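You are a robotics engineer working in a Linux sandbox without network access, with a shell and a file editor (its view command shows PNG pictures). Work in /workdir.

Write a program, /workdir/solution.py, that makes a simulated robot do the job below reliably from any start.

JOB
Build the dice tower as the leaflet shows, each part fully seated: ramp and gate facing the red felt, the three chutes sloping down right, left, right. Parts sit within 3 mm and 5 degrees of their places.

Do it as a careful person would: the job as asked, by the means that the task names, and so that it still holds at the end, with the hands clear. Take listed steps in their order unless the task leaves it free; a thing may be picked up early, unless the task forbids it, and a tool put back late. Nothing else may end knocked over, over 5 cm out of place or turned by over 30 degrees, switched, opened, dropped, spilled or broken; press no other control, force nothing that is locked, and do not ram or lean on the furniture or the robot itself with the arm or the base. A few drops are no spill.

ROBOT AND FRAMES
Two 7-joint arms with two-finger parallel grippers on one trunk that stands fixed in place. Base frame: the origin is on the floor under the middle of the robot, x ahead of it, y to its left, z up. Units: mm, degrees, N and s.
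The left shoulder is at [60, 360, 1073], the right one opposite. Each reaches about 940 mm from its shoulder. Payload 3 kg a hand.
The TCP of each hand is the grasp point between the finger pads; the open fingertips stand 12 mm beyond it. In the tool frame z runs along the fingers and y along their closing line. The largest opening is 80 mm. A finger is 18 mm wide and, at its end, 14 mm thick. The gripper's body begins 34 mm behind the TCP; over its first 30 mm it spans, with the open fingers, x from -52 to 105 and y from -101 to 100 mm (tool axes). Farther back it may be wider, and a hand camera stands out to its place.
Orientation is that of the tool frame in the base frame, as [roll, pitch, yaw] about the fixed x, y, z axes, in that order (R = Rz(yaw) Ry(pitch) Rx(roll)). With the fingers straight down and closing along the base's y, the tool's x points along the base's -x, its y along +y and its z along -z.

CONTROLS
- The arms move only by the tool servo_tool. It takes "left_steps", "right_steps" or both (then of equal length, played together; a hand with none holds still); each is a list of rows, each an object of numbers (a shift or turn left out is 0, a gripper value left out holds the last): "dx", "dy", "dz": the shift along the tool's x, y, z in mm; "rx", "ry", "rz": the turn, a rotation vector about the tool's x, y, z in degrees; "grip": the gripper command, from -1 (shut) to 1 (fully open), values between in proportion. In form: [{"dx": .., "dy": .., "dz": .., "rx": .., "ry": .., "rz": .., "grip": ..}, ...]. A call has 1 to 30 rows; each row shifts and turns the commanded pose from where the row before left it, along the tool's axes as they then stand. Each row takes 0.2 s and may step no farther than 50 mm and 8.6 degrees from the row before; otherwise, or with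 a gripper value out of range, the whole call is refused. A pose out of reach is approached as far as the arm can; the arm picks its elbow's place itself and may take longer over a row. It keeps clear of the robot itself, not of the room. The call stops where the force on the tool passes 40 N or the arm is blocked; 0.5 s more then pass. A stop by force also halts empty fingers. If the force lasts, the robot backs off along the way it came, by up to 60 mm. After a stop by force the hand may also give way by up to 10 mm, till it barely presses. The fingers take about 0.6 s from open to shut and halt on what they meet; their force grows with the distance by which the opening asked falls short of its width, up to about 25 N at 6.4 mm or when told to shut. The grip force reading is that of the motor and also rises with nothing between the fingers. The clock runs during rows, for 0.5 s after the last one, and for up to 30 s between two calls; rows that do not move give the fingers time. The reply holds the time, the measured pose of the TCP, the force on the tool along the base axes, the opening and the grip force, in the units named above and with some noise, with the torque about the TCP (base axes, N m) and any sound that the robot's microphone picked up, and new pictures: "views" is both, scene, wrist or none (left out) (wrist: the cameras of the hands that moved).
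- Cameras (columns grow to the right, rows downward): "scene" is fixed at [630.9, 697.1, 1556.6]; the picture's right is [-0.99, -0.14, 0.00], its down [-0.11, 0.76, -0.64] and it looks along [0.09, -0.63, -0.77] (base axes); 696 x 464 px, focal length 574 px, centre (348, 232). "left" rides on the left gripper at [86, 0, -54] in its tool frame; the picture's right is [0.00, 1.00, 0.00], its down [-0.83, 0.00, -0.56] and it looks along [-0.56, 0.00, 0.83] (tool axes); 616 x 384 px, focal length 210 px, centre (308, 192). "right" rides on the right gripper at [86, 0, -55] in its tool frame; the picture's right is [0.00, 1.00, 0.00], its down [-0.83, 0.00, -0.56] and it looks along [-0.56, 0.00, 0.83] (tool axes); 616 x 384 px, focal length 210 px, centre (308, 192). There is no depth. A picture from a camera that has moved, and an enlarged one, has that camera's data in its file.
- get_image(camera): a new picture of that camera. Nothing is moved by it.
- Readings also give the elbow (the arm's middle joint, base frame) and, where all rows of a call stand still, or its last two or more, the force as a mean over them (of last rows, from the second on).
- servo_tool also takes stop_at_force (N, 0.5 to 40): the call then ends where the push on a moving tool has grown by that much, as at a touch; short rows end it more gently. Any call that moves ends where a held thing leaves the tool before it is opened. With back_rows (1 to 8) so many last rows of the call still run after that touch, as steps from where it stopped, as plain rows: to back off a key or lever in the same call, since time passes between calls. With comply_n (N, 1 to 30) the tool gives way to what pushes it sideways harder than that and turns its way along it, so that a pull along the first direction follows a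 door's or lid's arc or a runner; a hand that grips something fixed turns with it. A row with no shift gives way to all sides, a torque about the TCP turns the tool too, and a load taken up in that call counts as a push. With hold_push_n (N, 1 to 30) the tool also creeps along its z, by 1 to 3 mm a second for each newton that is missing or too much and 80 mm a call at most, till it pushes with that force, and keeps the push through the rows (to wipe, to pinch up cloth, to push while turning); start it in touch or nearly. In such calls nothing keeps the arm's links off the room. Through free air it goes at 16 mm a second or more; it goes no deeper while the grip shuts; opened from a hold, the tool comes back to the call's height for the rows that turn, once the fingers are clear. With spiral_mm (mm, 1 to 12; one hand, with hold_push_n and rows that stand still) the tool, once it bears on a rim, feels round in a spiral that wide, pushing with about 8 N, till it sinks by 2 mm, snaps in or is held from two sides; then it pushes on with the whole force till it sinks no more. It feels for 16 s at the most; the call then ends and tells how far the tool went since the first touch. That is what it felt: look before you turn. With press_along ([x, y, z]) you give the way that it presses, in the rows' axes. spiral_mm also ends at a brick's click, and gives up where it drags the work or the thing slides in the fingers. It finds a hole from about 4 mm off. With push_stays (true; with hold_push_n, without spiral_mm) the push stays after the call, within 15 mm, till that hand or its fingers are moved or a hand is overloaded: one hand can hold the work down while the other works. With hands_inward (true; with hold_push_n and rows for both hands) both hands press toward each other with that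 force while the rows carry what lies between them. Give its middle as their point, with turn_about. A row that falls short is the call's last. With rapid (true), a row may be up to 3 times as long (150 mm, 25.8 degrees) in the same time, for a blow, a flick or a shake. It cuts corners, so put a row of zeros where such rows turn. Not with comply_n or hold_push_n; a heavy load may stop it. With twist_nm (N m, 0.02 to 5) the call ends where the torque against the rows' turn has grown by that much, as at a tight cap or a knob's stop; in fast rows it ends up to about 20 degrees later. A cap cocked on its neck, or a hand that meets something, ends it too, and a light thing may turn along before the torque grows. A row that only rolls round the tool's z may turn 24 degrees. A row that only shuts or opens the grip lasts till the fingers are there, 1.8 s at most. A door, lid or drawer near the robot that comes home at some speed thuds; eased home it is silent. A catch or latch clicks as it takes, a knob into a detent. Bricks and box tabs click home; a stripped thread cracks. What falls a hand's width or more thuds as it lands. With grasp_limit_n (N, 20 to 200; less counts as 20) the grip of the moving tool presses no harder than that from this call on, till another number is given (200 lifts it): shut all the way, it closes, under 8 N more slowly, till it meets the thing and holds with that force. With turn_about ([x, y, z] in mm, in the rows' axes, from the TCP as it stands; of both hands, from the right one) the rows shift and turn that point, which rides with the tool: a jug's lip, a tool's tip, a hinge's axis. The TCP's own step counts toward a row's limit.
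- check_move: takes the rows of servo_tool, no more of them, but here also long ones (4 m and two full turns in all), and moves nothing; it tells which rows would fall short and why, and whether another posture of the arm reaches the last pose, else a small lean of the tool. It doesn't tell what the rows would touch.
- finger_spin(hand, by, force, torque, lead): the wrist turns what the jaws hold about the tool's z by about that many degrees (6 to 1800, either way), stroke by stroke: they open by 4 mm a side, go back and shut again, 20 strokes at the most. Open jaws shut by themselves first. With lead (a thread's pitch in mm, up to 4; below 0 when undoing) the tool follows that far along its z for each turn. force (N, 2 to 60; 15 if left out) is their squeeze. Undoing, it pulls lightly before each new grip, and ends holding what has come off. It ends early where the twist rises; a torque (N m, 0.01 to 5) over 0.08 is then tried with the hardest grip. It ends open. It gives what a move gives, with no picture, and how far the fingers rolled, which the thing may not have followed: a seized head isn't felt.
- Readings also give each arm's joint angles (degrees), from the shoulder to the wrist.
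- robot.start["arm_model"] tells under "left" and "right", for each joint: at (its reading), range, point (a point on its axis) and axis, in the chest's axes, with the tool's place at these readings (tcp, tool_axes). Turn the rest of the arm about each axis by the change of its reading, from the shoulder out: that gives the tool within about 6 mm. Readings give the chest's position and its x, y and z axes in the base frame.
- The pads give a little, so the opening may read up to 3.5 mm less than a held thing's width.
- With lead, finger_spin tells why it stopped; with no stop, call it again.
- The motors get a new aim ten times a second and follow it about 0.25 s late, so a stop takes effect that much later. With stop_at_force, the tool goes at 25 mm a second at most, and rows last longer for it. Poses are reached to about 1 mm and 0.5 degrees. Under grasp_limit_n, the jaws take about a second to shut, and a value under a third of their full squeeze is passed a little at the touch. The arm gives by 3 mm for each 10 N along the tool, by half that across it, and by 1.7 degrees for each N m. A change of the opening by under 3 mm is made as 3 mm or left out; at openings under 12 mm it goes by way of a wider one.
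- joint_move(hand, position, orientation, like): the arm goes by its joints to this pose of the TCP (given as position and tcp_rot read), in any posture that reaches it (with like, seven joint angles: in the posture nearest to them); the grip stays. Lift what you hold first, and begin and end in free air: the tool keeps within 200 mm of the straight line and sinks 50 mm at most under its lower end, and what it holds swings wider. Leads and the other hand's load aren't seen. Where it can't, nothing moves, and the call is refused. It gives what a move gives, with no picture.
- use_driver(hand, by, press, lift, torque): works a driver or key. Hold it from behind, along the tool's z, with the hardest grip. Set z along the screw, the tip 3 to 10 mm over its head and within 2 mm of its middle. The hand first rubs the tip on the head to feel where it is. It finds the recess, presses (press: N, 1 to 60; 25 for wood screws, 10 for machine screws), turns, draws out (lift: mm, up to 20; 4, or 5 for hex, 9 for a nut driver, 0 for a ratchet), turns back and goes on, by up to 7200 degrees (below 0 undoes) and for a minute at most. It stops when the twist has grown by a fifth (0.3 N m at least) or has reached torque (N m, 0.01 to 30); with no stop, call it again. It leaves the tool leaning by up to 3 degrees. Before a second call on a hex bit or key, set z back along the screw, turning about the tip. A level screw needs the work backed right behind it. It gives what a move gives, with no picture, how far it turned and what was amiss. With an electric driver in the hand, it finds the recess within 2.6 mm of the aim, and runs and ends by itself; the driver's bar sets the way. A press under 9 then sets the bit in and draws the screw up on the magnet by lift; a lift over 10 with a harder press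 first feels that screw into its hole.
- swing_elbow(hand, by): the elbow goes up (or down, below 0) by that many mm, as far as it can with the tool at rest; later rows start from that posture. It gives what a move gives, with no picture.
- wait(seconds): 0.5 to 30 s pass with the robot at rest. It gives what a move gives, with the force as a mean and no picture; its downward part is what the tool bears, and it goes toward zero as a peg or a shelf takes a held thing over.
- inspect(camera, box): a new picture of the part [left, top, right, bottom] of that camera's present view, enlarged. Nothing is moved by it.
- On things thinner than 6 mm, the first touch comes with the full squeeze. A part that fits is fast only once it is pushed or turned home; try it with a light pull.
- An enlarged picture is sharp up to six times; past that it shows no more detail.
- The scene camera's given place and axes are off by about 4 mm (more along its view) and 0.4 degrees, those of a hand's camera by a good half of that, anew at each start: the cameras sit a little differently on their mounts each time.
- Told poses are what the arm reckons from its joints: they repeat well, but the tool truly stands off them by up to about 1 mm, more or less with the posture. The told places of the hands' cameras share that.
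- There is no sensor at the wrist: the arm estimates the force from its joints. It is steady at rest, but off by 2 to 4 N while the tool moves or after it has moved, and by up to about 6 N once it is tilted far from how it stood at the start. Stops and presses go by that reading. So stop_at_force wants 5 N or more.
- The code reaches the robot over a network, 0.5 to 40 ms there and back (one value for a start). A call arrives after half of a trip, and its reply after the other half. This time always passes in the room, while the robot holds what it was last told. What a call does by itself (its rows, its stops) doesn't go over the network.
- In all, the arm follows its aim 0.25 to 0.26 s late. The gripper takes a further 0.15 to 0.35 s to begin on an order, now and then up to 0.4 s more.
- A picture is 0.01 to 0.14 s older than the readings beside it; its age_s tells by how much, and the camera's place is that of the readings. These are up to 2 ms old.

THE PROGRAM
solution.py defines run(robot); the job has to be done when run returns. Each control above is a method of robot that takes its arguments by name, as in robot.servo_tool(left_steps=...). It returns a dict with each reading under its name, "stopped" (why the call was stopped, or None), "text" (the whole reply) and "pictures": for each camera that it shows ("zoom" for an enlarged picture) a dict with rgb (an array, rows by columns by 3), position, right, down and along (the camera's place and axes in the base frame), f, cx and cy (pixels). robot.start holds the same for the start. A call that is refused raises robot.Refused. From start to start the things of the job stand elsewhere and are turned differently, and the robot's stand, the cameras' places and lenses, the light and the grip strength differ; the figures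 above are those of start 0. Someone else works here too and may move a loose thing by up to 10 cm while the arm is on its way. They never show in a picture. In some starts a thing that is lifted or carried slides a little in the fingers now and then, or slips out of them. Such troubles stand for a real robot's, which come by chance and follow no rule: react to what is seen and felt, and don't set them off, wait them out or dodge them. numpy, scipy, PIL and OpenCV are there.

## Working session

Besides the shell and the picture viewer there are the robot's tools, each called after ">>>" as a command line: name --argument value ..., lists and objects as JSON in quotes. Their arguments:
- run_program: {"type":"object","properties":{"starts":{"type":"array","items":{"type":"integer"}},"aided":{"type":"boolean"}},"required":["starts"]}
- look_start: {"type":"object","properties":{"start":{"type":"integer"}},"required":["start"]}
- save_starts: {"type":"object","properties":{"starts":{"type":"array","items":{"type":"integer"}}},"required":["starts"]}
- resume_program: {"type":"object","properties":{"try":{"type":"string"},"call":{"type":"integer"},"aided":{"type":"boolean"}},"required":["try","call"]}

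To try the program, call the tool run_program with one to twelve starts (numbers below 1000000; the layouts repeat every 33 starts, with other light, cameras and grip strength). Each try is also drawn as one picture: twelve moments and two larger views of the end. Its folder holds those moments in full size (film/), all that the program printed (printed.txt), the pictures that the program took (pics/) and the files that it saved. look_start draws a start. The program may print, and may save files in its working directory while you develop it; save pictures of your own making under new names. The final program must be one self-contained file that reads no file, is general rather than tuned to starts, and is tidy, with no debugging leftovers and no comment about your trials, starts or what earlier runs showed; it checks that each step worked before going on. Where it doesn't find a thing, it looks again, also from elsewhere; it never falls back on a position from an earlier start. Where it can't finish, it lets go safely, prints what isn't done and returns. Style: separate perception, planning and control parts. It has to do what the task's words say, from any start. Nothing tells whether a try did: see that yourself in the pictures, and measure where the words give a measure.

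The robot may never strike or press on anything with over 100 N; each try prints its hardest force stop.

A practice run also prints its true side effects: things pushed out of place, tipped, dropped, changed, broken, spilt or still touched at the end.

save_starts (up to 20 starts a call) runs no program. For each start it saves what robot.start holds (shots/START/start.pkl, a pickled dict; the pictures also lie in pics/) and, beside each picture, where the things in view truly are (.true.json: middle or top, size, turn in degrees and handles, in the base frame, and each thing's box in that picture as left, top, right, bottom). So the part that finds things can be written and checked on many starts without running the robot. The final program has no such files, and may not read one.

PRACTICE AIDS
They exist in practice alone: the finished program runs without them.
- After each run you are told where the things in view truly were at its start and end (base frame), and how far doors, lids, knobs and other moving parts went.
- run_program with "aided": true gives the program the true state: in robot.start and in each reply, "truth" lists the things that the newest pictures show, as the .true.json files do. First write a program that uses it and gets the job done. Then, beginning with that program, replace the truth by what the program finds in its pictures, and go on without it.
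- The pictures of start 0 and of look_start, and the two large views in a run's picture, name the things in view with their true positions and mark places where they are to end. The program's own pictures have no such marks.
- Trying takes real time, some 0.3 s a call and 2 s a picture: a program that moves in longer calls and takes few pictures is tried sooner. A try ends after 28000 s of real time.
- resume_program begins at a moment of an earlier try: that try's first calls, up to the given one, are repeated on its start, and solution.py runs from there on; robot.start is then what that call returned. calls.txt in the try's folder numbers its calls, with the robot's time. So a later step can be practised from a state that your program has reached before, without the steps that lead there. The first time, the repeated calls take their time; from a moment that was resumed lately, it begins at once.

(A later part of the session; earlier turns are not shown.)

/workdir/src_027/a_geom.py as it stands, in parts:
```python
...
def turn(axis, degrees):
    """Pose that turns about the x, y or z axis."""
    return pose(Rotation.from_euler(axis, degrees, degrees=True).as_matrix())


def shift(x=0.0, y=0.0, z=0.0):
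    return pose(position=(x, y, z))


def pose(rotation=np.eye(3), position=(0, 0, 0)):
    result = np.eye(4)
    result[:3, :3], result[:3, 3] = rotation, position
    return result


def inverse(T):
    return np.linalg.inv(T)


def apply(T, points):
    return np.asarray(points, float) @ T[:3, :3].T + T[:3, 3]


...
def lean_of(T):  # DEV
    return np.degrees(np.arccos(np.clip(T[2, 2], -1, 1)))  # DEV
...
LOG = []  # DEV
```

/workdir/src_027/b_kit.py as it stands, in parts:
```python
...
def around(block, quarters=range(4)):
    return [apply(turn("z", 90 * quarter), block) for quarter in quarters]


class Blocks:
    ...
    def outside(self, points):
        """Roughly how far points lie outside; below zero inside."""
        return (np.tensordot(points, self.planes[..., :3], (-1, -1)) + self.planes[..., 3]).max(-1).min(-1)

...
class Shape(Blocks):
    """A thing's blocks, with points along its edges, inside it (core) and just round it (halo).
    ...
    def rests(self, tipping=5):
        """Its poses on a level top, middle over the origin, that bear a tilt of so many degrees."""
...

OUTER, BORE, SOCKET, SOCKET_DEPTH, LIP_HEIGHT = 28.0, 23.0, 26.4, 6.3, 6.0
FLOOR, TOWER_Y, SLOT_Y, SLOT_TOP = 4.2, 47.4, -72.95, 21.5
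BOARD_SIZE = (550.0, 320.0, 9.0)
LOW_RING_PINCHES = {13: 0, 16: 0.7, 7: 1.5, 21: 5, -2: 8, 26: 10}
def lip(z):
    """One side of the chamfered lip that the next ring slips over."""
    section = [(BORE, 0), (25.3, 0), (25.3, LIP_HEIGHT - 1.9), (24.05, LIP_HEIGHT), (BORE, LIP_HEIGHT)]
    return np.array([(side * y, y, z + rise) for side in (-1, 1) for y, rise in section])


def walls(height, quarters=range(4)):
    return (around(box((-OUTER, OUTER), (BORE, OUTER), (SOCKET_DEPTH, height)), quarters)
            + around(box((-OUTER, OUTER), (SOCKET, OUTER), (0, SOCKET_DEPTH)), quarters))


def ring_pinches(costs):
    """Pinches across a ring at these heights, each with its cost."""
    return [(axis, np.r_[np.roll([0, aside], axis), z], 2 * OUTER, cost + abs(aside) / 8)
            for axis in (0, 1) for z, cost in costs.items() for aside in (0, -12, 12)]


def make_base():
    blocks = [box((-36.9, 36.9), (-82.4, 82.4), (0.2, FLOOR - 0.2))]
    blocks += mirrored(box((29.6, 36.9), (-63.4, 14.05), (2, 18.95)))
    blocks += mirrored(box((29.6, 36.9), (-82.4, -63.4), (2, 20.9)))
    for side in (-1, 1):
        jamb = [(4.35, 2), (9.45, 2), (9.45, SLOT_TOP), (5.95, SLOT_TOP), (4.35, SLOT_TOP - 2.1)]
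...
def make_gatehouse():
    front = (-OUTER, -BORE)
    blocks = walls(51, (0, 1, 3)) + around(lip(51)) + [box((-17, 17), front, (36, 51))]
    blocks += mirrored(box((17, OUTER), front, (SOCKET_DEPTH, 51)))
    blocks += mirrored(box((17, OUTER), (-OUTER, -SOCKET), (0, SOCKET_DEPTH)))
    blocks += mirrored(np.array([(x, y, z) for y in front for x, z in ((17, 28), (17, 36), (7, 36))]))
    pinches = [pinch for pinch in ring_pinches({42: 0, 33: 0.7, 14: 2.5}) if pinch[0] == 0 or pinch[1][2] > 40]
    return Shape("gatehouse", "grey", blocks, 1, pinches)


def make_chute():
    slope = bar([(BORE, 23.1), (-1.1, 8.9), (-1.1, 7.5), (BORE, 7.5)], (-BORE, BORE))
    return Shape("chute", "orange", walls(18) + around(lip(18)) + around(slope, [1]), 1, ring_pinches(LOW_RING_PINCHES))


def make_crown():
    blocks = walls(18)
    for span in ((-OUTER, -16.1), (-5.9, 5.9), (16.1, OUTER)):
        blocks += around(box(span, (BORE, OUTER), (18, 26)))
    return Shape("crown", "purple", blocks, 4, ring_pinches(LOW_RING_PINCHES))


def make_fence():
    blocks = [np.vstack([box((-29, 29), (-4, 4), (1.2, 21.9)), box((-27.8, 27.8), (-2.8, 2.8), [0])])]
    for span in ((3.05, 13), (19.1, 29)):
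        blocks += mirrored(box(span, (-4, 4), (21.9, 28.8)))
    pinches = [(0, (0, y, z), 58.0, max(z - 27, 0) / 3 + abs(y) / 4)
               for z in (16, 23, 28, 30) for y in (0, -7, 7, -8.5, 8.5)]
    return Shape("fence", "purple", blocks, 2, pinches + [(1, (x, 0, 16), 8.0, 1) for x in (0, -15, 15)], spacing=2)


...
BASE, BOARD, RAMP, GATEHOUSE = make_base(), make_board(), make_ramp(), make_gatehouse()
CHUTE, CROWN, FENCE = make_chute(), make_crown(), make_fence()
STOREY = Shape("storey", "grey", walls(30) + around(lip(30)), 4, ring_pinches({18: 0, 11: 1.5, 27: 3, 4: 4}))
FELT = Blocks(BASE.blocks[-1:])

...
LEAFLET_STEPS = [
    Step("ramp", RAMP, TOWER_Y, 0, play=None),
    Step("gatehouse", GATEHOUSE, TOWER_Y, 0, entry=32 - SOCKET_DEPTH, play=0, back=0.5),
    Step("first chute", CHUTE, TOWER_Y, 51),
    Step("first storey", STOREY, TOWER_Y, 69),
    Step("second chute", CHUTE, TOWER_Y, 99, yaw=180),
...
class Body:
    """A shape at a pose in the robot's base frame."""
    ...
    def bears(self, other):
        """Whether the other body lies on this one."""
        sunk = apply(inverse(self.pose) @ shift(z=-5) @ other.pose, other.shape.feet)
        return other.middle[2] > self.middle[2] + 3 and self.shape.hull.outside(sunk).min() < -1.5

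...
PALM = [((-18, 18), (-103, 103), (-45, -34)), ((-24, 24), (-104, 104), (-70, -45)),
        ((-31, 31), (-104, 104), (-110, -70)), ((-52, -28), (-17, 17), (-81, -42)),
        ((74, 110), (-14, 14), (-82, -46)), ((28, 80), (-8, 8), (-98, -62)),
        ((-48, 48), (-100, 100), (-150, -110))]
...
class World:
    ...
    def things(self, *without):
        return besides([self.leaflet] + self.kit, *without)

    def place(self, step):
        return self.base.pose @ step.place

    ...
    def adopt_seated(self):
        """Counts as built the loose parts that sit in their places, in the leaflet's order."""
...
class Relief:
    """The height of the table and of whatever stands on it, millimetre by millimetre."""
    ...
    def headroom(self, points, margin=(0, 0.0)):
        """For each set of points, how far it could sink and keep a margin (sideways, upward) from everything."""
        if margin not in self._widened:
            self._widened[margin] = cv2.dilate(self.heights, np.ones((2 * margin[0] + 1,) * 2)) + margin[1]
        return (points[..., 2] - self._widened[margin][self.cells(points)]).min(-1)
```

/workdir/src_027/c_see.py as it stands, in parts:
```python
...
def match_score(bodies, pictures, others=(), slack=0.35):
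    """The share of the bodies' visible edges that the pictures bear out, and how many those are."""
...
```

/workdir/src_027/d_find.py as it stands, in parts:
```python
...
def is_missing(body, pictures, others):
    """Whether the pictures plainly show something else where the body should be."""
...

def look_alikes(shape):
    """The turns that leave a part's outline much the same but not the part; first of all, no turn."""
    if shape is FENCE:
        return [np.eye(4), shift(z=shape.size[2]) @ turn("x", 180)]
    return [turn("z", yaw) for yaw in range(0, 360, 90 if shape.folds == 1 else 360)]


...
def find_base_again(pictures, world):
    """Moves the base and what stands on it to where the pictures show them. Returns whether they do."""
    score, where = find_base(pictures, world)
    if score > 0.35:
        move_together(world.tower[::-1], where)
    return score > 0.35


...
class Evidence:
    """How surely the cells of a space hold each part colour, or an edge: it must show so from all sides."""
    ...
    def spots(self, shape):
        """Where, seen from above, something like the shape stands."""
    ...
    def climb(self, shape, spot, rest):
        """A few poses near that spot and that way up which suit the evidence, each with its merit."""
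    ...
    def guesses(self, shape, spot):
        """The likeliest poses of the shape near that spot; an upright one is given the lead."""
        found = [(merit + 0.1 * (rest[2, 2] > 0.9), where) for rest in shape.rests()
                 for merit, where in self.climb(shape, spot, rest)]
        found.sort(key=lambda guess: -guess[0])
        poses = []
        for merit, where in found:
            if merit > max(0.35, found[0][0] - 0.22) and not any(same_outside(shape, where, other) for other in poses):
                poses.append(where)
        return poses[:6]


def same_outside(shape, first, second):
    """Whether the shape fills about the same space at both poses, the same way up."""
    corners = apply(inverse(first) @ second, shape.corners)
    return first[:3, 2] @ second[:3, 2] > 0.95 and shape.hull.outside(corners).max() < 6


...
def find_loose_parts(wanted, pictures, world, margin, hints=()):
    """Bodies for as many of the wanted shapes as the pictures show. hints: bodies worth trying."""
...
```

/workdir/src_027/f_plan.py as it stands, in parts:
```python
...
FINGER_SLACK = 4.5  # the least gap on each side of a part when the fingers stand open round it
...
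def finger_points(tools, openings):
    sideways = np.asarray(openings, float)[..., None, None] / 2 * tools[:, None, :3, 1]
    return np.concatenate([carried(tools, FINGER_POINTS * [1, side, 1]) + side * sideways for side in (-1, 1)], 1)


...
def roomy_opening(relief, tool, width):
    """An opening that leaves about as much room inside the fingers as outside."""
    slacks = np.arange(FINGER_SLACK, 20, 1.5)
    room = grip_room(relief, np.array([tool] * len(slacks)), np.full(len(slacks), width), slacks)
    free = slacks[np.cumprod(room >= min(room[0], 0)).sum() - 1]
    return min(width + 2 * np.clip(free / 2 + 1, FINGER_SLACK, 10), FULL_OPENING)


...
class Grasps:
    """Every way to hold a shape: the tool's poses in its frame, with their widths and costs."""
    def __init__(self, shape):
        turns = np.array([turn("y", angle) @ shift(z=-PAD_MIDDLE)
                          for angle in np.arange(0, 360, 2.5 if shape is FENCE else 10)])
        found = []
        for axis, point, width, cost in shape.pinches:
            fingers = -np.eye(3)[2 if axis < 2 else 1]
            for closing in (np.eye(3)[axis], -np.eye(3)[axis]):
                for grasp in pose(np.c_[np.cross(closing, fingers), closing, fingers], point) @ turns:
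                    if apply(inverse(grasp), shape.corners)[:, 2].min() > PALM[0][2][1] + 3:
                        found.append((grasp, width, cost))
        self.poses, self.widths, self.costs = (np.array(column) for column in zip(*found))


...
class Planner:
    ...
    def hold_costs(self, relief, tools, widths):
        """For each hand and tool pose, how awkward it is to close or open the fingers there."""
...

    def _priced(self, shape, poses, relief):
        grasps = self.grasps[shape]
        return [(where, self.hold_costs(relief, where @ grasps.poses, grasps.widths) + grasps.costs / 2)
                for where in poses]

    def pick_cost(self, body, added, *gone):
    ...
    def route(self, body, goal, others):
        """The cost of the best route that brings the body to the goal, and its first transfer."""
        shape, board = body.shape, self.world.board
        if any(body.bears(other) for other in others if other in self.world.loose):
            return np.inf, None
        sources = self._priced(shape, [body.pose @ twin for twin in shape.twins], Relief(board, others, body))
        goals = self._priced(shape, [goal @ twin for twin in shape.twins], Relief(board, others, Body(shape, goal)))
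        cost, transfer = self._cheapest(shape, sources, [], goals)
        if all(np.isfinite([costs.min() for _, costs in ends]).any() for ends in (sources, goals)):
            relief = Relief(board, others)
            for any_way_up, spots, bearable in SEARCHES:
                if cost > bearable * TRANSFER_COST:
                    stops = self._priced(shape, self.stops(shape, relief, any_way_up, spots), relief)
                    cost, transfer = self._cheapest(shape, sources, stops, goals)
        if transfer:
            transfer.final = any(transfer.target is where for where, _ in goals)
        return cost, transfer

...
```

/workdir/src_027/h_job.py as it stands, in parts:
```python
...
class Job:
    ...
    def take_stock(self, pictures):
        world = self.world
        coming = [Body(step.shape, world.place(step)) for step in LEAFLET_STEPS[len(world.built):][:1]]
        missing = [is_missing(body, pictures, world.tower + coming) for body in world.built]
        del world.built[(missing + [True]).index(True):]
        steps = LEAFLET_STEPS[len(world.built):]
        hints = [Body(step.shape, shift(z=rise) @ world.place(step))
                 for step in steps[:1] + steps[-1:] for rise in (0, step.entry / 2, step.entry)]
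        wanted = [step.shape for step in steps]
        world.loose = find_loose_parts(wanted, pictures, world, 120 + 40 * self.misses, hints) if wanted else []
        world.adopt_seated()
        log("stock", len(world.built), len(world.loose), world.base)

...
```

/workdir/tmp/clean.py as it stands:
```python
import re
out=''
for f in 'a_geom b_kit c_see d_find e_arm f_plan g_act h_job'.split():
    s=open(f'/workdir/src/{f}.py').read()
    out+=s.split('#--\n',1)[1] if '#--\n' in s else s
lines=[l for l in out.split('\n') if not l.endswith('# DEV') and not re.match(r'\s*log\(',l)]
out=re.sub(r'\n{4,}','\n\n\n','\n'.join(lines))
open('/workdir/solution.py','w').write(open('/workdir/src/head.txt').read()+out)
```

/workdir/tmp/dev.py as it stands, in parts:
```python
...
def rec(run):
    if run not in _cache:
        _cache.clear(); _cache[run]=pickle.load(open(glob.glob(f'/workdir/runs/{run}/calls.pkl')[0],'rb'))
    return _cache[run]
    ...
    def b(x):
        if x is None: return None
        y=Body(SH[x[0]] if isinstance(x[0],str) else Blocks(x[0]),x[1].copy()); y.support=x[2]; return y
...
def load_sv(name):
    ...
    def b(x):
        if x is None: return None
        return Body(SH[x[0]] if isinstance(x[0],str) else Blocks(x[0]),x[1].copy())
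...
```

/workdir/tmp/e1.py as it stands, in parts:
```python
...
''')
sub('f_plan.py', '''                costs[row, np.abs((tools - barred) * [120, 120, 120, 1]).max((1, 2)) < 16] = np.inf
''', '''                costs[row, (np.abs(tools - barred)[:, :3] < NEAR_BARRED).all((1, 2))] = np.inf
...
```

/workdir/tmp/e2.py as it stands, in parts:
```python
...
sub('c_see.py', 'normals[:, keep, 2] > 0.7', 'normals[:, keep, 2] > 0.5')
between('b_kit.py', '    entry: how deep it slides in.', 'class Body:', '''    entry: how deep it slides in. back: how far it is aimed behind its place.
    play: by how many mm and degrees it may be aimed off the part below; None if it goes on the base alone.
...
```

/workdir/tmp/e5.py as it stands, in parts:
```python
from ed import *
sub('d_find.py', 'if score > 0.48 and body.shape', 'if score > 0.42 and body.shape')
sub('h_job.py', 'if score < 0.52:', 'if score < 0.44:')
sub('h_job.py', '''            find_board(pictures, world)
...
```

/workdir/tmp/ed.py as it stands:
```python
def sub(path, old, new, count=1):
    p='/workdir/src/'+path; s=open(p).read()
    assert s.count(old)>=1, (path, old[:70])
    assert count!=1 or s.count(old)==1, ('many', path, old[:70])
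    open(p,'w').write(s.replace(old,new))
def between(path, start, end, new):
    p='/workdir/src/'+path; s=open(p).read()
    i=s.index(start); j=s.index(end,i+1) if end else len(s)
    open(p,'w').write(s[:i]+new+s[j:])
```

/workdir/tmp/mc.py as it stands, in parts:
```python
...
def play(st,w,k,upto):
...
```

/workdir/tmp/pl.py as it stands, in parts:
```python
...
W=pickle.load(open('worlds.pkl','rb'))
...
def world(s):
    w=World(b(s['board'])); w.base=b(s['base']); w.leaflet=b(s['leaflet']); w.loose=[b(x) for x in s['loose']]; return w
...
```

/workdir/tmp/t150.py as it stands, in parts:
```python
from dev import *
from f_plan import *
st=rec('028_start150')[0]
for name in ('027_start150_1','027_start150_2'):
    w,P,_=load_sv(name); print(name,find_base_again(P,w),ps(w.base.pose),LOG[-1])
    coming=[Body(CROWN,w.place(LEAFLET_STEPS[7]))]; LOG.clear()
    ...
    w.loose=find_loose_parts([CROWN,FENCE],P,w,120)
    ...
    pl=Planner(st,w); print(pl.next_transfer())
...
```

View /workdir/tmp/m.png

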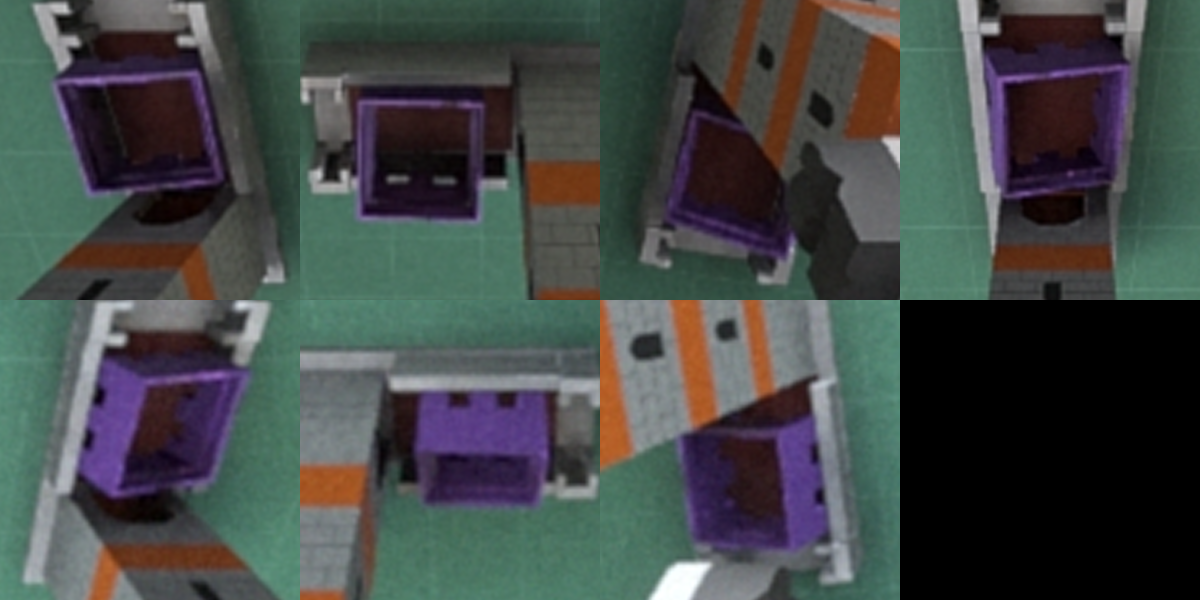

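```bash
cd /workdir/tmp; cat mc.py; python - <<'E'
from dev import *
from d_find import *
for name in ('027_start150_1','027_start150_2'):
    w,P,_=load_sv(name); find_base_again(P,w); b=w.board
    for space in [(b.middle,np.abs(b.pose[:2,:3])@BOARD_SIZE/2+120,b.top+90),(w.built[1].middle,85,w.height+70)]:
        e=Evidence(P,w,*space)
        for s in e.spots(CROWN):
            c=sorted([(m,round(lean_of(p))) for r in CROWN.rests() for m,p in e.climb(CROWN,s,r)])[::-1][:4]
            print(name,s.round(),[(round(float(m),2),l) for m,l in c])
    T=Body(CROWN,np.eye(4))
E
```

```text
import sys
from pl import *
def case(seed):
    rng=np.random.default_rng(seed); key=rng.choice(sorted(W)); run,st,s=W[key]; w=world(s); k=rng.integers(9)
    for step in LEAFLET_STEPS[:k]:
        c=[x for x in w.loose if x.shape is step.shape]; x=c[rng.integers(len(c))]; x.pose=w.place(step); w.adopt_seated()
    step=LEAFLET_STEPS[k]; c=[x for x in w.loose if x.shape is step.shape]; body=c[rng.integers(len(c))]
    R=Relief(w.board,w.things(body)); start=body.middle.copy(); rests=body.shape.rests()
    up=[r for r in rests if r[2,2]>.9]
    for _ in range(500):
        p=start+(w.place(step)[:3,3]-start)*rng.uniform(0,.7)+rng.normal(0,35,3); p[2]=w.board.top
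        rest=up[0] if rng.random()<.65 else rests[rng.integers(len(rests))]
        T=shift(*p)@turn('z',rng.uniform(0,360))@rest
        pts=apply(T,np.vstack([body.shape.feet,body.shape.core]))
        if R.heights[R.cells(pts)].max()<w.board.top+1 and w.beyond(p)<-15: break
    else: return None
    body.pose=T
    return key,st,w,k,body
def play(st,w,k,upto):
    P=Planner(st,w); out=[]
    for _ in range(6+2*(upto-k)):
        c=P.next_transfer()
        if c is None: return False,out
        body,tr=c; out.append(f"{body.shape.name[:2]}{tr.hand[0].upper()}{'' if tr.final else '*'}")
        body.pose=tr.target; w.adopt_seated()
        if len(w.built)>=upto: return True,out
    return False,out+['LOOP']
if __name__=='__main__':
    a=sys.argv[2:]; seeds=range(*map(int,a[0].split(':'))) if ':' in a[0] else map(int,a); n=bad=0; t=time.time()
    for seed in seeds:
        c=case(seed)
        if c is None: continue
        key,st,w,k,body=c; T=body.pose.copy(); n+=1
        ok,out=play(st,w,k,min(9,k+1+sum(s.shape is body.shape for s in LEAFLET_STEPS[k+1:])*2))
        if not ok or ':' not in a[0]: bad+=not ok; print(seed,'ok' if ok else 'FAIL','start',key,'step',k,body.shape.name,'rel base',apply(inverse(w.base.pose),apply(T,body.shape.middle))[:2].round(),'up',T[2,:3].round(1),'built',len(w.built),*out,flush=True)
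    print(n,bad,'%.0fs'%(time.time()-t))
027_start150_1 [690.  81.] [(0.36, 174), (0.34, 172), (0.34, 179), (0.32, 180)]
027_start150_1 [759. 315.] [(0.39, 90), (0.38, 90), (0.38, 88), (0.38, 90)]
027_start150_1 [963. 234.] [(0.22, 103), (0.21, 96), (0.2, 98), (0.2, 90)]
027_start150_1 [972. 129.] [(0.18, 119), (0.17, 96), (0.16, 89), (0.16, 93)]
027_start150_1 [706.  83.] [(0.14, 157), (0.13, 92), (0.13, 173), (0.12, 178)]
027_start150_2 [696.  81.] [(0.31, 176), (0.29, 178), (0.29, 175), (0.28, 173)]
027_start150_2 [759. 315.] [(0.37, 91), (0.37, 90), (0.36, 90), (0.36, 88)]
027_start150_2 [963. 231.] [(0.22, 92), (0.2, 110), (0.19, 87), (0.19, 98)]
027_start150_2 [978. 129.] [(0.16, 97), (0.14, 90), (0.14, 90), (0.14, 90)]
027_start150_2 [710.  80.] [(0.12, 166), (0.12, 169), (0.11, 176), (0.11, 168)]
```

```bash
cd /workdir/tmp; grep -h "  shut [0-9]\.[0-9]" ../runs/02[2-4]*/log.txt | head -4; cat pl.py | head -14; python - <<'E'
from ed import *
# --- a part on the base, or hidden low in the tower
sub('d_find.py','''        poses = []
        for merit, where in found:
            if merit > max(0.35, found[0][0] - 0.22) and not any(same_outside(shape, where, other) for other in poses):
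''','''        by_the_base = self.relief.headroom(np.array([[*spot, self.level + 1]]), (20, 0.0)) < 0  # it may lie askew there
        least, poses = max(0.25 if by_the_base or shape.colour != "grey" else 0.35, found[0][0] - 0.22), []
        for merit, where in found:
            if merit > least and not any(same_outside(shape, where, other) for other in poses):
''')
sub('d_find.py','''def look_alikes(shape):''','''def count_standing(world, pictures):
    """How many of the built parts are still there. Those under one that plainly shows are, seen or not."""
    coming = [Body(step.shape, world.place(step)) for step in LEAFLET_STEPS[len(world.built):][:1]]
    stack = [body for body in world.built if body.shape is not FENCE]
    shown = [number for number, body in enumerate(stack) if match_score([body], pictures, world.tower)[0] > 0.5]
    for number in range(max(shown, default=0), len(world.built)):
        if is_missing(world.built[number], pictures, world.tower + coming):
            return number
    return len(world.built)


def look_alikes(shape):''')
between('h_job.py','''        coming = [Body(step.shape, world.place(step))''','''        wanted = [step.shape for step in steps]''','''        del world.built[count_standing(world, pictures):]
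        steps = LEAFLET_STEPS[len(world.built):]
        hints = [Body(step.shape, shift(z=rise) @ world.place(step))
                 for step in steps[:1] + steps[-1:] for rise in (0, step.entry / 2, step.entry)]
        hints += [Body(body.shape, body.pose) for body in world.loose]
''')
E
python t150.py | cut -c1-150 | grep -v "^\["
cat > mc2.py <<'E'
# drops that settle on or by the base and tower
import sys
from mc import *
def settle(shape,R,T,rng):
    cog=shape.core.mean(0); rim=shape.edges[shape.hull.outside(shape.edges)>-.1]; pts=np.vstack([shape.corners,rim])-cog
    rot=T[:3,:3]; xy=apply(T,cog)[:2]
    for sp in np.geomspace(3,.3,70):
        sc=rng.normal(0,sp,(40,5))*[.35,.35,1,1,.3]; sc[0]=0
        rs=Rotation.from_rotvec(sc[:,2:],degrees=True).as_matrix()@rot; m=np.c_[xy+sc[:,:2],np.zeros(40)]
        z=-R.headroom(pts@rs.transpose(0,2,1)+m[:,None]); i=(z+.5*np.hypot(*sc[:,:2].T)).argmin(); rot,xy,h=rs[i],m[i,:2],z[i]
    return pose(rot,np.r_[xy,h]-rot@cog)
def case2(seed):
    rng=np.random.default_rng(seed); key=rng.choice([k for k in sorted(W) if k!=57]); run,st,s=W[key]; w=world(s); k=rng.integers(9)
    for step in LEAFLET_STEPS[:k]:
        c=[x for x in w.loose if x.shape is step.shape]; x=c[rng.integers(len(c))]; x.pose=w.place(step); w.adopt_seated()
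    step=LEAFLET_STEPS[k]; c=[x for x in w.loose if x.shape is step.shape]; body=c[rng.integers(len(c))]
    R=Relief(w.board,w.things(body)); rests=body.shape.rests(); up=[r for r in rests if r[2,2]>.9]
    for _ in range(50):
        p=apply(w.base.pose,[rng.uniform(-90,90),rng.uniform(-90,90),0])
        rest=up[0] if rng.random()<.4 else rests[rng.integers(len(rests))]
        T=settle(body.shape,R,shift(*p)@turn('z',rng.uniform(0,360))@rest,rng); b=Body(body.shape,T)
        if b.bottom<w.board.top+20 and not any(o.bears(b) for o in w.loose if o is not body): break
    body.pose=T
    return key,st,w,k,body
if __name__=='__main__':
    a=sys.argv[2:]; seeds=range(*map(int,a[0].split(':'))) if ':' in a[0] else map(int,a); n=bad=0; t=time.time()
    for seed in seeds:
        key,st,w,k,body=case2(seed); T=body.pose.copy(); n+=1
        ok,out=play(st,w,k,min(9,k+1+sum(s.shape is body.shape for s in LEAFLET_STEPS[k+1:])*2))
        if not ok or ':' not in a[0]: bad+=not ok; print(seed,'ok' if ok else 'FAIL',key,'k',k,body.shape.name,apply(inverse(w.base.pose),apply(T,body.shape.middle)).round(),'up',T[2,:3].round(1),'built',len(w.built),*out[-4:],flush=True)
    print(n,bad,'%.0fs'%(time.time()-t))
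E
export OMP_NUM_THREADS=1 OPENBLAS_NUM_THREADS=1; (timeout 450 python mc2.py src 0:40 > o1.txt 2>&1 &); timeout 450 python mc2.py src 40:80 > o2.txt 2>&1; sleep 20; cat o1.txt o2.txt
```

```text
   shut 7.8 27.3 
import sys,pickle,time
sys.path.insert(0,'/workdir/'+sys.argv[1])
from f_plan import *
SH={s.name:s for s in (BASE,BOARD,RAMP,GATEHOUSE,CHUTE,STOREY,CROWN,FENCE)}
W=pickle.load(open('worlds.pkl','rb'))
def b(x): return Body(SH[x[0]] if isinstance(x[0],str) else Blocks(x[0]),x[1].copy())
def world(s):
    w=World(b(s['board'])); w.base=b(s['base']); w.leaflet=b(s['leaflet']); w.loose=[b(x) for x in s['loose']]; return w
if __name__=='__main__':
  for lay in ([int(a) for a in sys.argv[2:]] or sorted(W)):
    run,st,s=W[lay]; w=world(s); P=Planner(st,w); out=[]; t=time.time()
    for _ in range(20):
        c=P.next_transfer()
        if c is None: out.append('NONE'); break
027_start150_1 True [713.59 80.88 748.26] yaw -89.92 lean 0.24  base [0.49]
  0.80 fence [758. 314. 762.] yaw 161 lean 1
  0.77 fence [758. 314. 763.] yaw 161 lean 1
  0.67 crown [687.  82. 772.] yaw 88 lean 16
  0.66 crown [686.  81. 773.] yaw -92 lean 163
  0.64 crown [686.  81. 775.] yaw -92 lean 12
  0.57 fence [685.  58. 780.] yaw 179 lean 165
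None
027_start150_2 True [714.03 80.95 748.17] yaw -89.95 lean 0.29  base [0.47]
  0.80 fence [758. 314. 762.] yaw 160 lean 1
  0.76 fence [758. 314. 763.] yaw 160 lean 1
  0.67 crown [686.  81. 772.] yaw -175 lean 162
  0.67 crown [686.  81. 773.] yaw -89 lean 162
  0.66 crown [687.  82. 774.] yaw 175 lean 16
  0.65 crown [686.  83. 771.] yaw -2 lean 16
None
1 FAIL 53 k 4 chute [65. 68. 14.] up [0.  0.1 1. ] built 6 chL stL
6 FAIL 52 k 4 chute [-36.  97.  25.] up [1. 0. 0.] built 6 chL stL
23 FAIL 1 k 6 chute [-70.  28.  27.] up [1. 0. 0.] built 6
26 FAIL 105 k 4 chute [63. 67. 28.] up [ 0. -1. -0.] built 6 chL stL
27 FAIL 0 k 6 chute [66. 30. 27.] up [ 0. -1.  0.] built 6
30 FAIL 25 k 2 chute [36. 93. 27.] up [ 1.  -0.  -0.3] built 6 chL stL chL stL
35 FAIL 25 k 3 storey [78. 80. 17.] up [0. 0. 1.] built 5 stL chL
39 FAIL 110 k 4 chute [-51.  -0.  49.] up [-0.  -0.9  0.4] built 6 chL stL
40 8 170s
41 FAIL 65 k 8 fence [59. 63. 14.] up [0. 0. 1.] built 8
47 FAIL 25 k 6 chute [-71.  84.  11.] up [0. 0. 1.] built 6
49 FAIL 1 k 3 storey [-30.  11.  61.] up [0.7 0.7 0.3] built 3
51 FAIL 48 k 8 fence [-61.  52.  15.] up [0.1 0.6 0.8] built 8
53 FAIL 100 k 0 ramp [ 39. -30.  22.] up [ 0.   0.6 -0.8] built 0
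66 FAIL 109 k 8 fence [22. -5. 47.] up [-1.  -0.2 -0.1] built 8
73 FAIL 103 k 4 chute [ 35. -12.  47.] up [ 0.1  1.  -0.1] built 6 chL stL
75 FAIL 65 k 1 gatehouse [-57.  30.  38.] up [-0.6 -0.8  0. ] built 1
40 8 212s
```

```bash
cd /workdir/tmp; python - <<'E'
from ed import *
sub('d_find.py','''    if shape is FENCE:
        return [np.eye(4), shift''','''    if shape in (FENCE, CROWN):
        return [np.eye(4), shift''')
sub('b_kit.py','''def ring_pinches(costs):
    """Pinches across a ring at these heights, each with its cost."""
    return [(axis, np.r_[np.roll([0, aside], axis), z], 2 * OUTER, cost + abs(aside) / 8)
            for axis in (0, 1) for z, cost in costs.items() for aside in (0, -12, 12)]
''','''def ring_pinches(costs):
    """Pinches across a ring at these heights, each with its cost."""
    return [(axis, np.r_[np.roll([0, aside], axis), z], 2 * OUTER, cost + abs(aside) / 8)
            for axis in (0, 1) for z, cost in costs.items() for aside in (0, -12, 12)]


def wall_pinches(*heights):
    """Pinches with one finger inside a ring: a last resort for one that has fallen into a tight spot."""
    return [(axis, np.r_[np.roll([side * (BORE + WALL / 2), 0], axis), z], WALL, 24)
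            for axis in (0, 1) for side in (-1, 1) for z in heights]
''')
sub('b_kit.py','''FLOOR, TOWER_Y''','''WALL = OUTER - BORE
FLOOR, TOWER_Y''') if 0 else None
sub('b_kit.py','OUTER, BORE, SOCKET, SOCKET_DEPTH, LIP_HEIGHT = 28.0, 23.0, 26.4, 6.3, 6.0','OUTER, BORE, WALL, SOCKET, SOCKET_DEPTH, LIP_HEIGHT = 28.0, 23.0, 5.0, 26.4, 6.3, 6.0')
sub('b_kit.py','return Shape("gatehouse", "grey", blocks, 1, pinches)','return Shape("gatehouse", "grey", blocks, 1, pinches + wall_pinches(45))')
sub('b_kit.py','''    return Shape("chute", "orange", walls(18) + around(lip(18)) + around(slope, [1]), 1, ring_pinches(LOW_RING_PINCHES))
''','''    blocks = walls(18) + around(lip(18)) + around(slope, [1])
    return Shape("chute", "orange", blocks, 1, ring_pinches(LOW_RING_PINCHES) + wall_pinches(10, 15))
''')
sub('b_kit.py','blocks, 4, ring_pinches(LOW_RING_PINCHES))','blocks, 4, ring_pinches(LOW_RING_PINCHES) + wall_pinches(10, 17))')
sub('b_kit.py','''def make_fence():''','''def make_storey():
    pinches = ring_pinches({18: 0, 11: 1.5, 27: 3, 4: 4}) + wall_pinches(10, 24)
    return Shape("storey", "grey", walls(30) + around(lip(30)), 4, pinches)


def make_fence():''')
sub('b_kit.py','''CHUTE, CROWN, FENCE = make_chute(), make_crown(), make_fence()
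STOREY = Shape("storey", "grey", walls(30) + around(lip(30)), 4, ring_pinches({18: 0, 11: 1.5, 27: 3, 4: 4}))
''','''CHUTE, STOREY, CROWN, FENCE = make_chute(), make_storey(), make_crown(), make_fence()
''')
sub('f_plan.py','np.clip(free / 2 + 1, FINGER_SLACK, 10)','np.clip(free / 2 + 1, FINGER_SLACK, min(width, 10))')
sub('f_plan.py','''                    if apply(inverse(grasp), shape.corners)[:, 2].min() > PALM[0][2][1] + 3:
                        found.append((grasp, width, cost))
        self.poses, self.widths, self.costs = (np.array(column) for column in zip(*found))
''','''                    if self._fits(shape, grasp, width):
                        found.append((grasp, width, cost))
        self.poses, self.widths, self.costs = (np.array(column) for column in zip(*found))

    @staticmethod
    def _fits(shape, grasp, width):
        """Whether the part itself leaves room for the palm, and for a finger that goes inside it."""
        if width == WALL and shape.outside(finger_points(grasp[None], width + 2 * FINGER_SLACK)).min() < 1.5:
            return False
        return apply(inverse(grasp), shape.corners)[:, 2].min() > PALM[0][2][1] + 3
''')
sub('f_plan.py','''    def _priced(self, shape, poses, relief):
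        grasps = self.grasps[shape]
        return [(where, self.hold_costs(relief, where @ grasps.poses, grasps.widths) + grasps.costs / 2)
                for where in poses]
''','''    def _priced(self, shape, poses, relief, final=False):
        """Each pose with the costs of all grasps there. A ring is held by one wall only where it lies flat and loose."""
        grasps = self.grasps[shape]
        return [(where, self.hold_costs(relief, where @ grasps.poses, grasps.widths) + grasps.costs / 2
                 + np.where((grasps.widths == WALL) & (final or abs(where[2, 2]) < 0.87), np.inf, 0)) for where in poses]
''')
sub('f_plan.py','''        goals = self._priced(shape, [goal @ twin for twin in shape.twins], Relief(board, others, Body(shape, goal)))
''','''        at_goal = Relief(board, others, Body(shape, goal))
        goals = self._priced(shape, [goal @ twin for twin in shape.twins], at_goal, final=True)
''')
E
cat >> t150.py <<'E'
    from mc import play
E
sed -i '$d' t150.py; python - <<'E'
import sys; sys.argv=['x','src']
from mc import *
import dev
for s in (GATEHOUSE,CHUTE,STOREY,CROWN):
    g=Grasps(s); print(s.name,len(g.poses),(g.widths==5).sum())
from d_find import *
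st=dev.rec('028_start150')[0]
for name in ('027_start150_1','027_start150_2'):
    w,P,_=dev.load_sv(name); find_base_again(P,w); print(count_standing(w,P))
    w.loose=find_loose_parts([CROWN,FENCE],P,w,120); print(LOG[-2:]); t=time.time(); print(play(st,w,7,9),time.time()-t)
E
export OMP_NUM_THREADS=1 OPENBLAS_NUM_THREADS=1; (timeout 450 python mc2.py src 1 6 23 26 27 30 35 39 > o1.txt 2>&1 &); timeout 450 python mc2.py src 41 47 49 51 53 66 73 75 > o2.txt 2>&1; sleep 30; cat o1.txt o2.txt
```

```text
gatehouse 466 56
chute 2082 34
storey 1448 208
crown 2264 288
7
[' found fence [757.5 314.1 762.3 y160.6 l0.8] [0.78 0.68]', ' found crown [686.4 81.5 771.9 y-86.1 l162.3] [0.7 0.64]']
(True, ['crR*', 'crR*', 'crR', 'feL']) 19.303144216537476
7
[' found fence [757.9 314.2 762.3 y160.5 l0.7] [0.78 0.68]', ' found crown [686.5 81.2 772.4 y-175.5 l162.1] [0.7 0.64]']
(True, ['crR*', 'crR*', 'crR', 'feL']) 30.212863445281982
1 FAIL 53 k 4 chute [65. 68. 14.] up [0.  0.1 1. ] built 6 chL stL
6 FAIL 52 k 4 chute [-36.  97.  25.] up [1. 0. 0.] built 6 chL stL
23 FAIL 1 k 6 chute [-70.  28.  27.] up [1. 0. 0.] built 6
26 FAIL 105 k 4 chute [63. 67. 28.] up [ 0. -1. -0.] built 6 chL stL
27 FAIL 0 k 6 chute [66. 30. 27.] up [ 0. -1.  0.] built 6
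30 FAIL 25 k 2 chute [36. 93. 27.] up [ 1.  -0.  -0.3] built 6 chL stL chL stL
35 FAIL 25 k 3 storey [78. 80. 17.] up [0. 0. 1.] built 5 stL chL
39 FAIL 110 k 4 chute [-51.  -0.  49.] up [-0.  -0.9  0.4] built 6 chL stL
8 8 25s
41 FAIL 65 k 8 fence [59. 63. 14.] up [0. 0. 1.] built 8
47 FAIL 25 k 6 chute [-71.  84.  11.] up [0. 0. 1.] built 6
49 FAIL 1 k 3 storey [-30.  11.  61.] up [0.7 0.7 0.3] built 3
51 FAIL 48 k 8 fence [-61.  52.  15.] up [0.1 0.6 0.8] built 8
53 FAIL 100 k 0 ramp [ 39. -30.  22.] up [ 0.   0.6 -0.8] built 0
66 FAIL 109 k 8 fence [22. -5. 47.] up [-1.  -0.2 -0.1] built 8
73 FAIL 103 k 4 chute [ 35. -12.  47.] up [ 0.1  1.  -0.1] built 6 chL stL
75 FAIL 65 k 1 gatehouse [-57.  30.  38.] up [-0.6 -0.8  0. ] built 1
8 8 65s
```

```bash
cd /workdir/tmp; cat ../src/z_fault.py; cat build.py; python clean.py; awk 'length>120{print FILENAME": "FNR": "length}' ../solution.py
```

```text
#--


_FAULTS = {606: ("wrongway", 180), 507: ("drop", "first storey", (25, 10, 0)), 479: ("drop", "second chute", (0, -75, -30)),
           441: ("drop", "fence", (10, 35, 0)), 514: ("drop", "crown", (-18, 22, 0)), 534: ("drop", "gatehouse", (12, -25, 0))}
_run2 = run
def run(robot):
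    global take_likeliest
    fault = _FAULTS.get(round(robot.start["left_position"][0])) if "truth" in robot.start else None
    LOG.append(f"FAULT {fault}"); state = dict(armed=True)
    if fault and fault[0] == "wrongway":
        real, stock, seated = take_likeliest, Job.take_stock, Job.look_at_seated
        def fake(body, pictures, others):
            if state["armed"] and state.get("turned") and body.shape is GATEHOUSE: return 1.0
            return real(body, pictures, others)
        def take_stock(self, pictures):
            stock(self, pictures)
            for b in self.world.loose:
                if b.shape is GATEHOUSE and state["armed"]:
                    b.pose = b.pose @ turn("z", fault[1]); b.support = np.array([.004, 0, 0, 0]); state["turned"] = True
        def look_at_seated(self, arm, body):
            if body.shape is GATEHOUSE: state["armed"] = False
            seated(self, arm, body)
        take_likeliest, Job.take_stock, Job.look_at_seated = fake, take_stock, look_at_seated
    if fault and fault[0] == "drop":
        seat = Job.seat
        def faulty(self, arm, step, target):
            if state["armed"] and step.label == fault[1]:
                state["armed"] = False
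                off = self.world.base.pose[:3, :3] @ fault[2]
                self.travel(arm, shift(*off[:2], off[2] * 0 + step.entry + HOVER) @ target @ arm.grasp)
                arm.open(80); self.robot.wait(seconds=1.5)
                raise Trouble("injected drop")
            seat(self, arm, step, target)
        Job.seat = faulty
    _run2(robot)
import sys,glob
out=''
for f in sys.argv[1:]:
    s=open(f).read()
    if '#--\n' in s: s=s.split('#--\n',1)[1]
    out+=s
open('/workdir/solution.py','w').write(out)
../solution.py: 1444: 121
../solution.py: 1447: 121
```

```bash
cd /workdir; ls; wc -l src/*; awk 'length > 120 {print FILENAME": "FNR": "$0}' solution.py
```

```text
pics
runs
shots
solution.py
src
src_016
src_017
src_019
src_022
src_024
src_025
src_027
start0
tmp
    94 src/a_geom.py
   396 src/b_kit.py
   289 src/c_see.py
   386 src/d_find.py
   102 src/e_arm.py
   292 src/f_plan.py
   127 src/g_act.py
   371 src/h_job.py
     6 src/head.txt
    37 src/z_dev.py
    36 src/z_fault.py
  2136 total
solution.py: 1444:         """Each pose with the costs of all grasps there. A ring is held by one wall only where it lies flat and loose."""
solution.py: 1447:                  + np.where((grasps.widths == WALL) & (final or abs(where[2, 2]) < 0.87), np.inf, 0)) for where in poses]
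```

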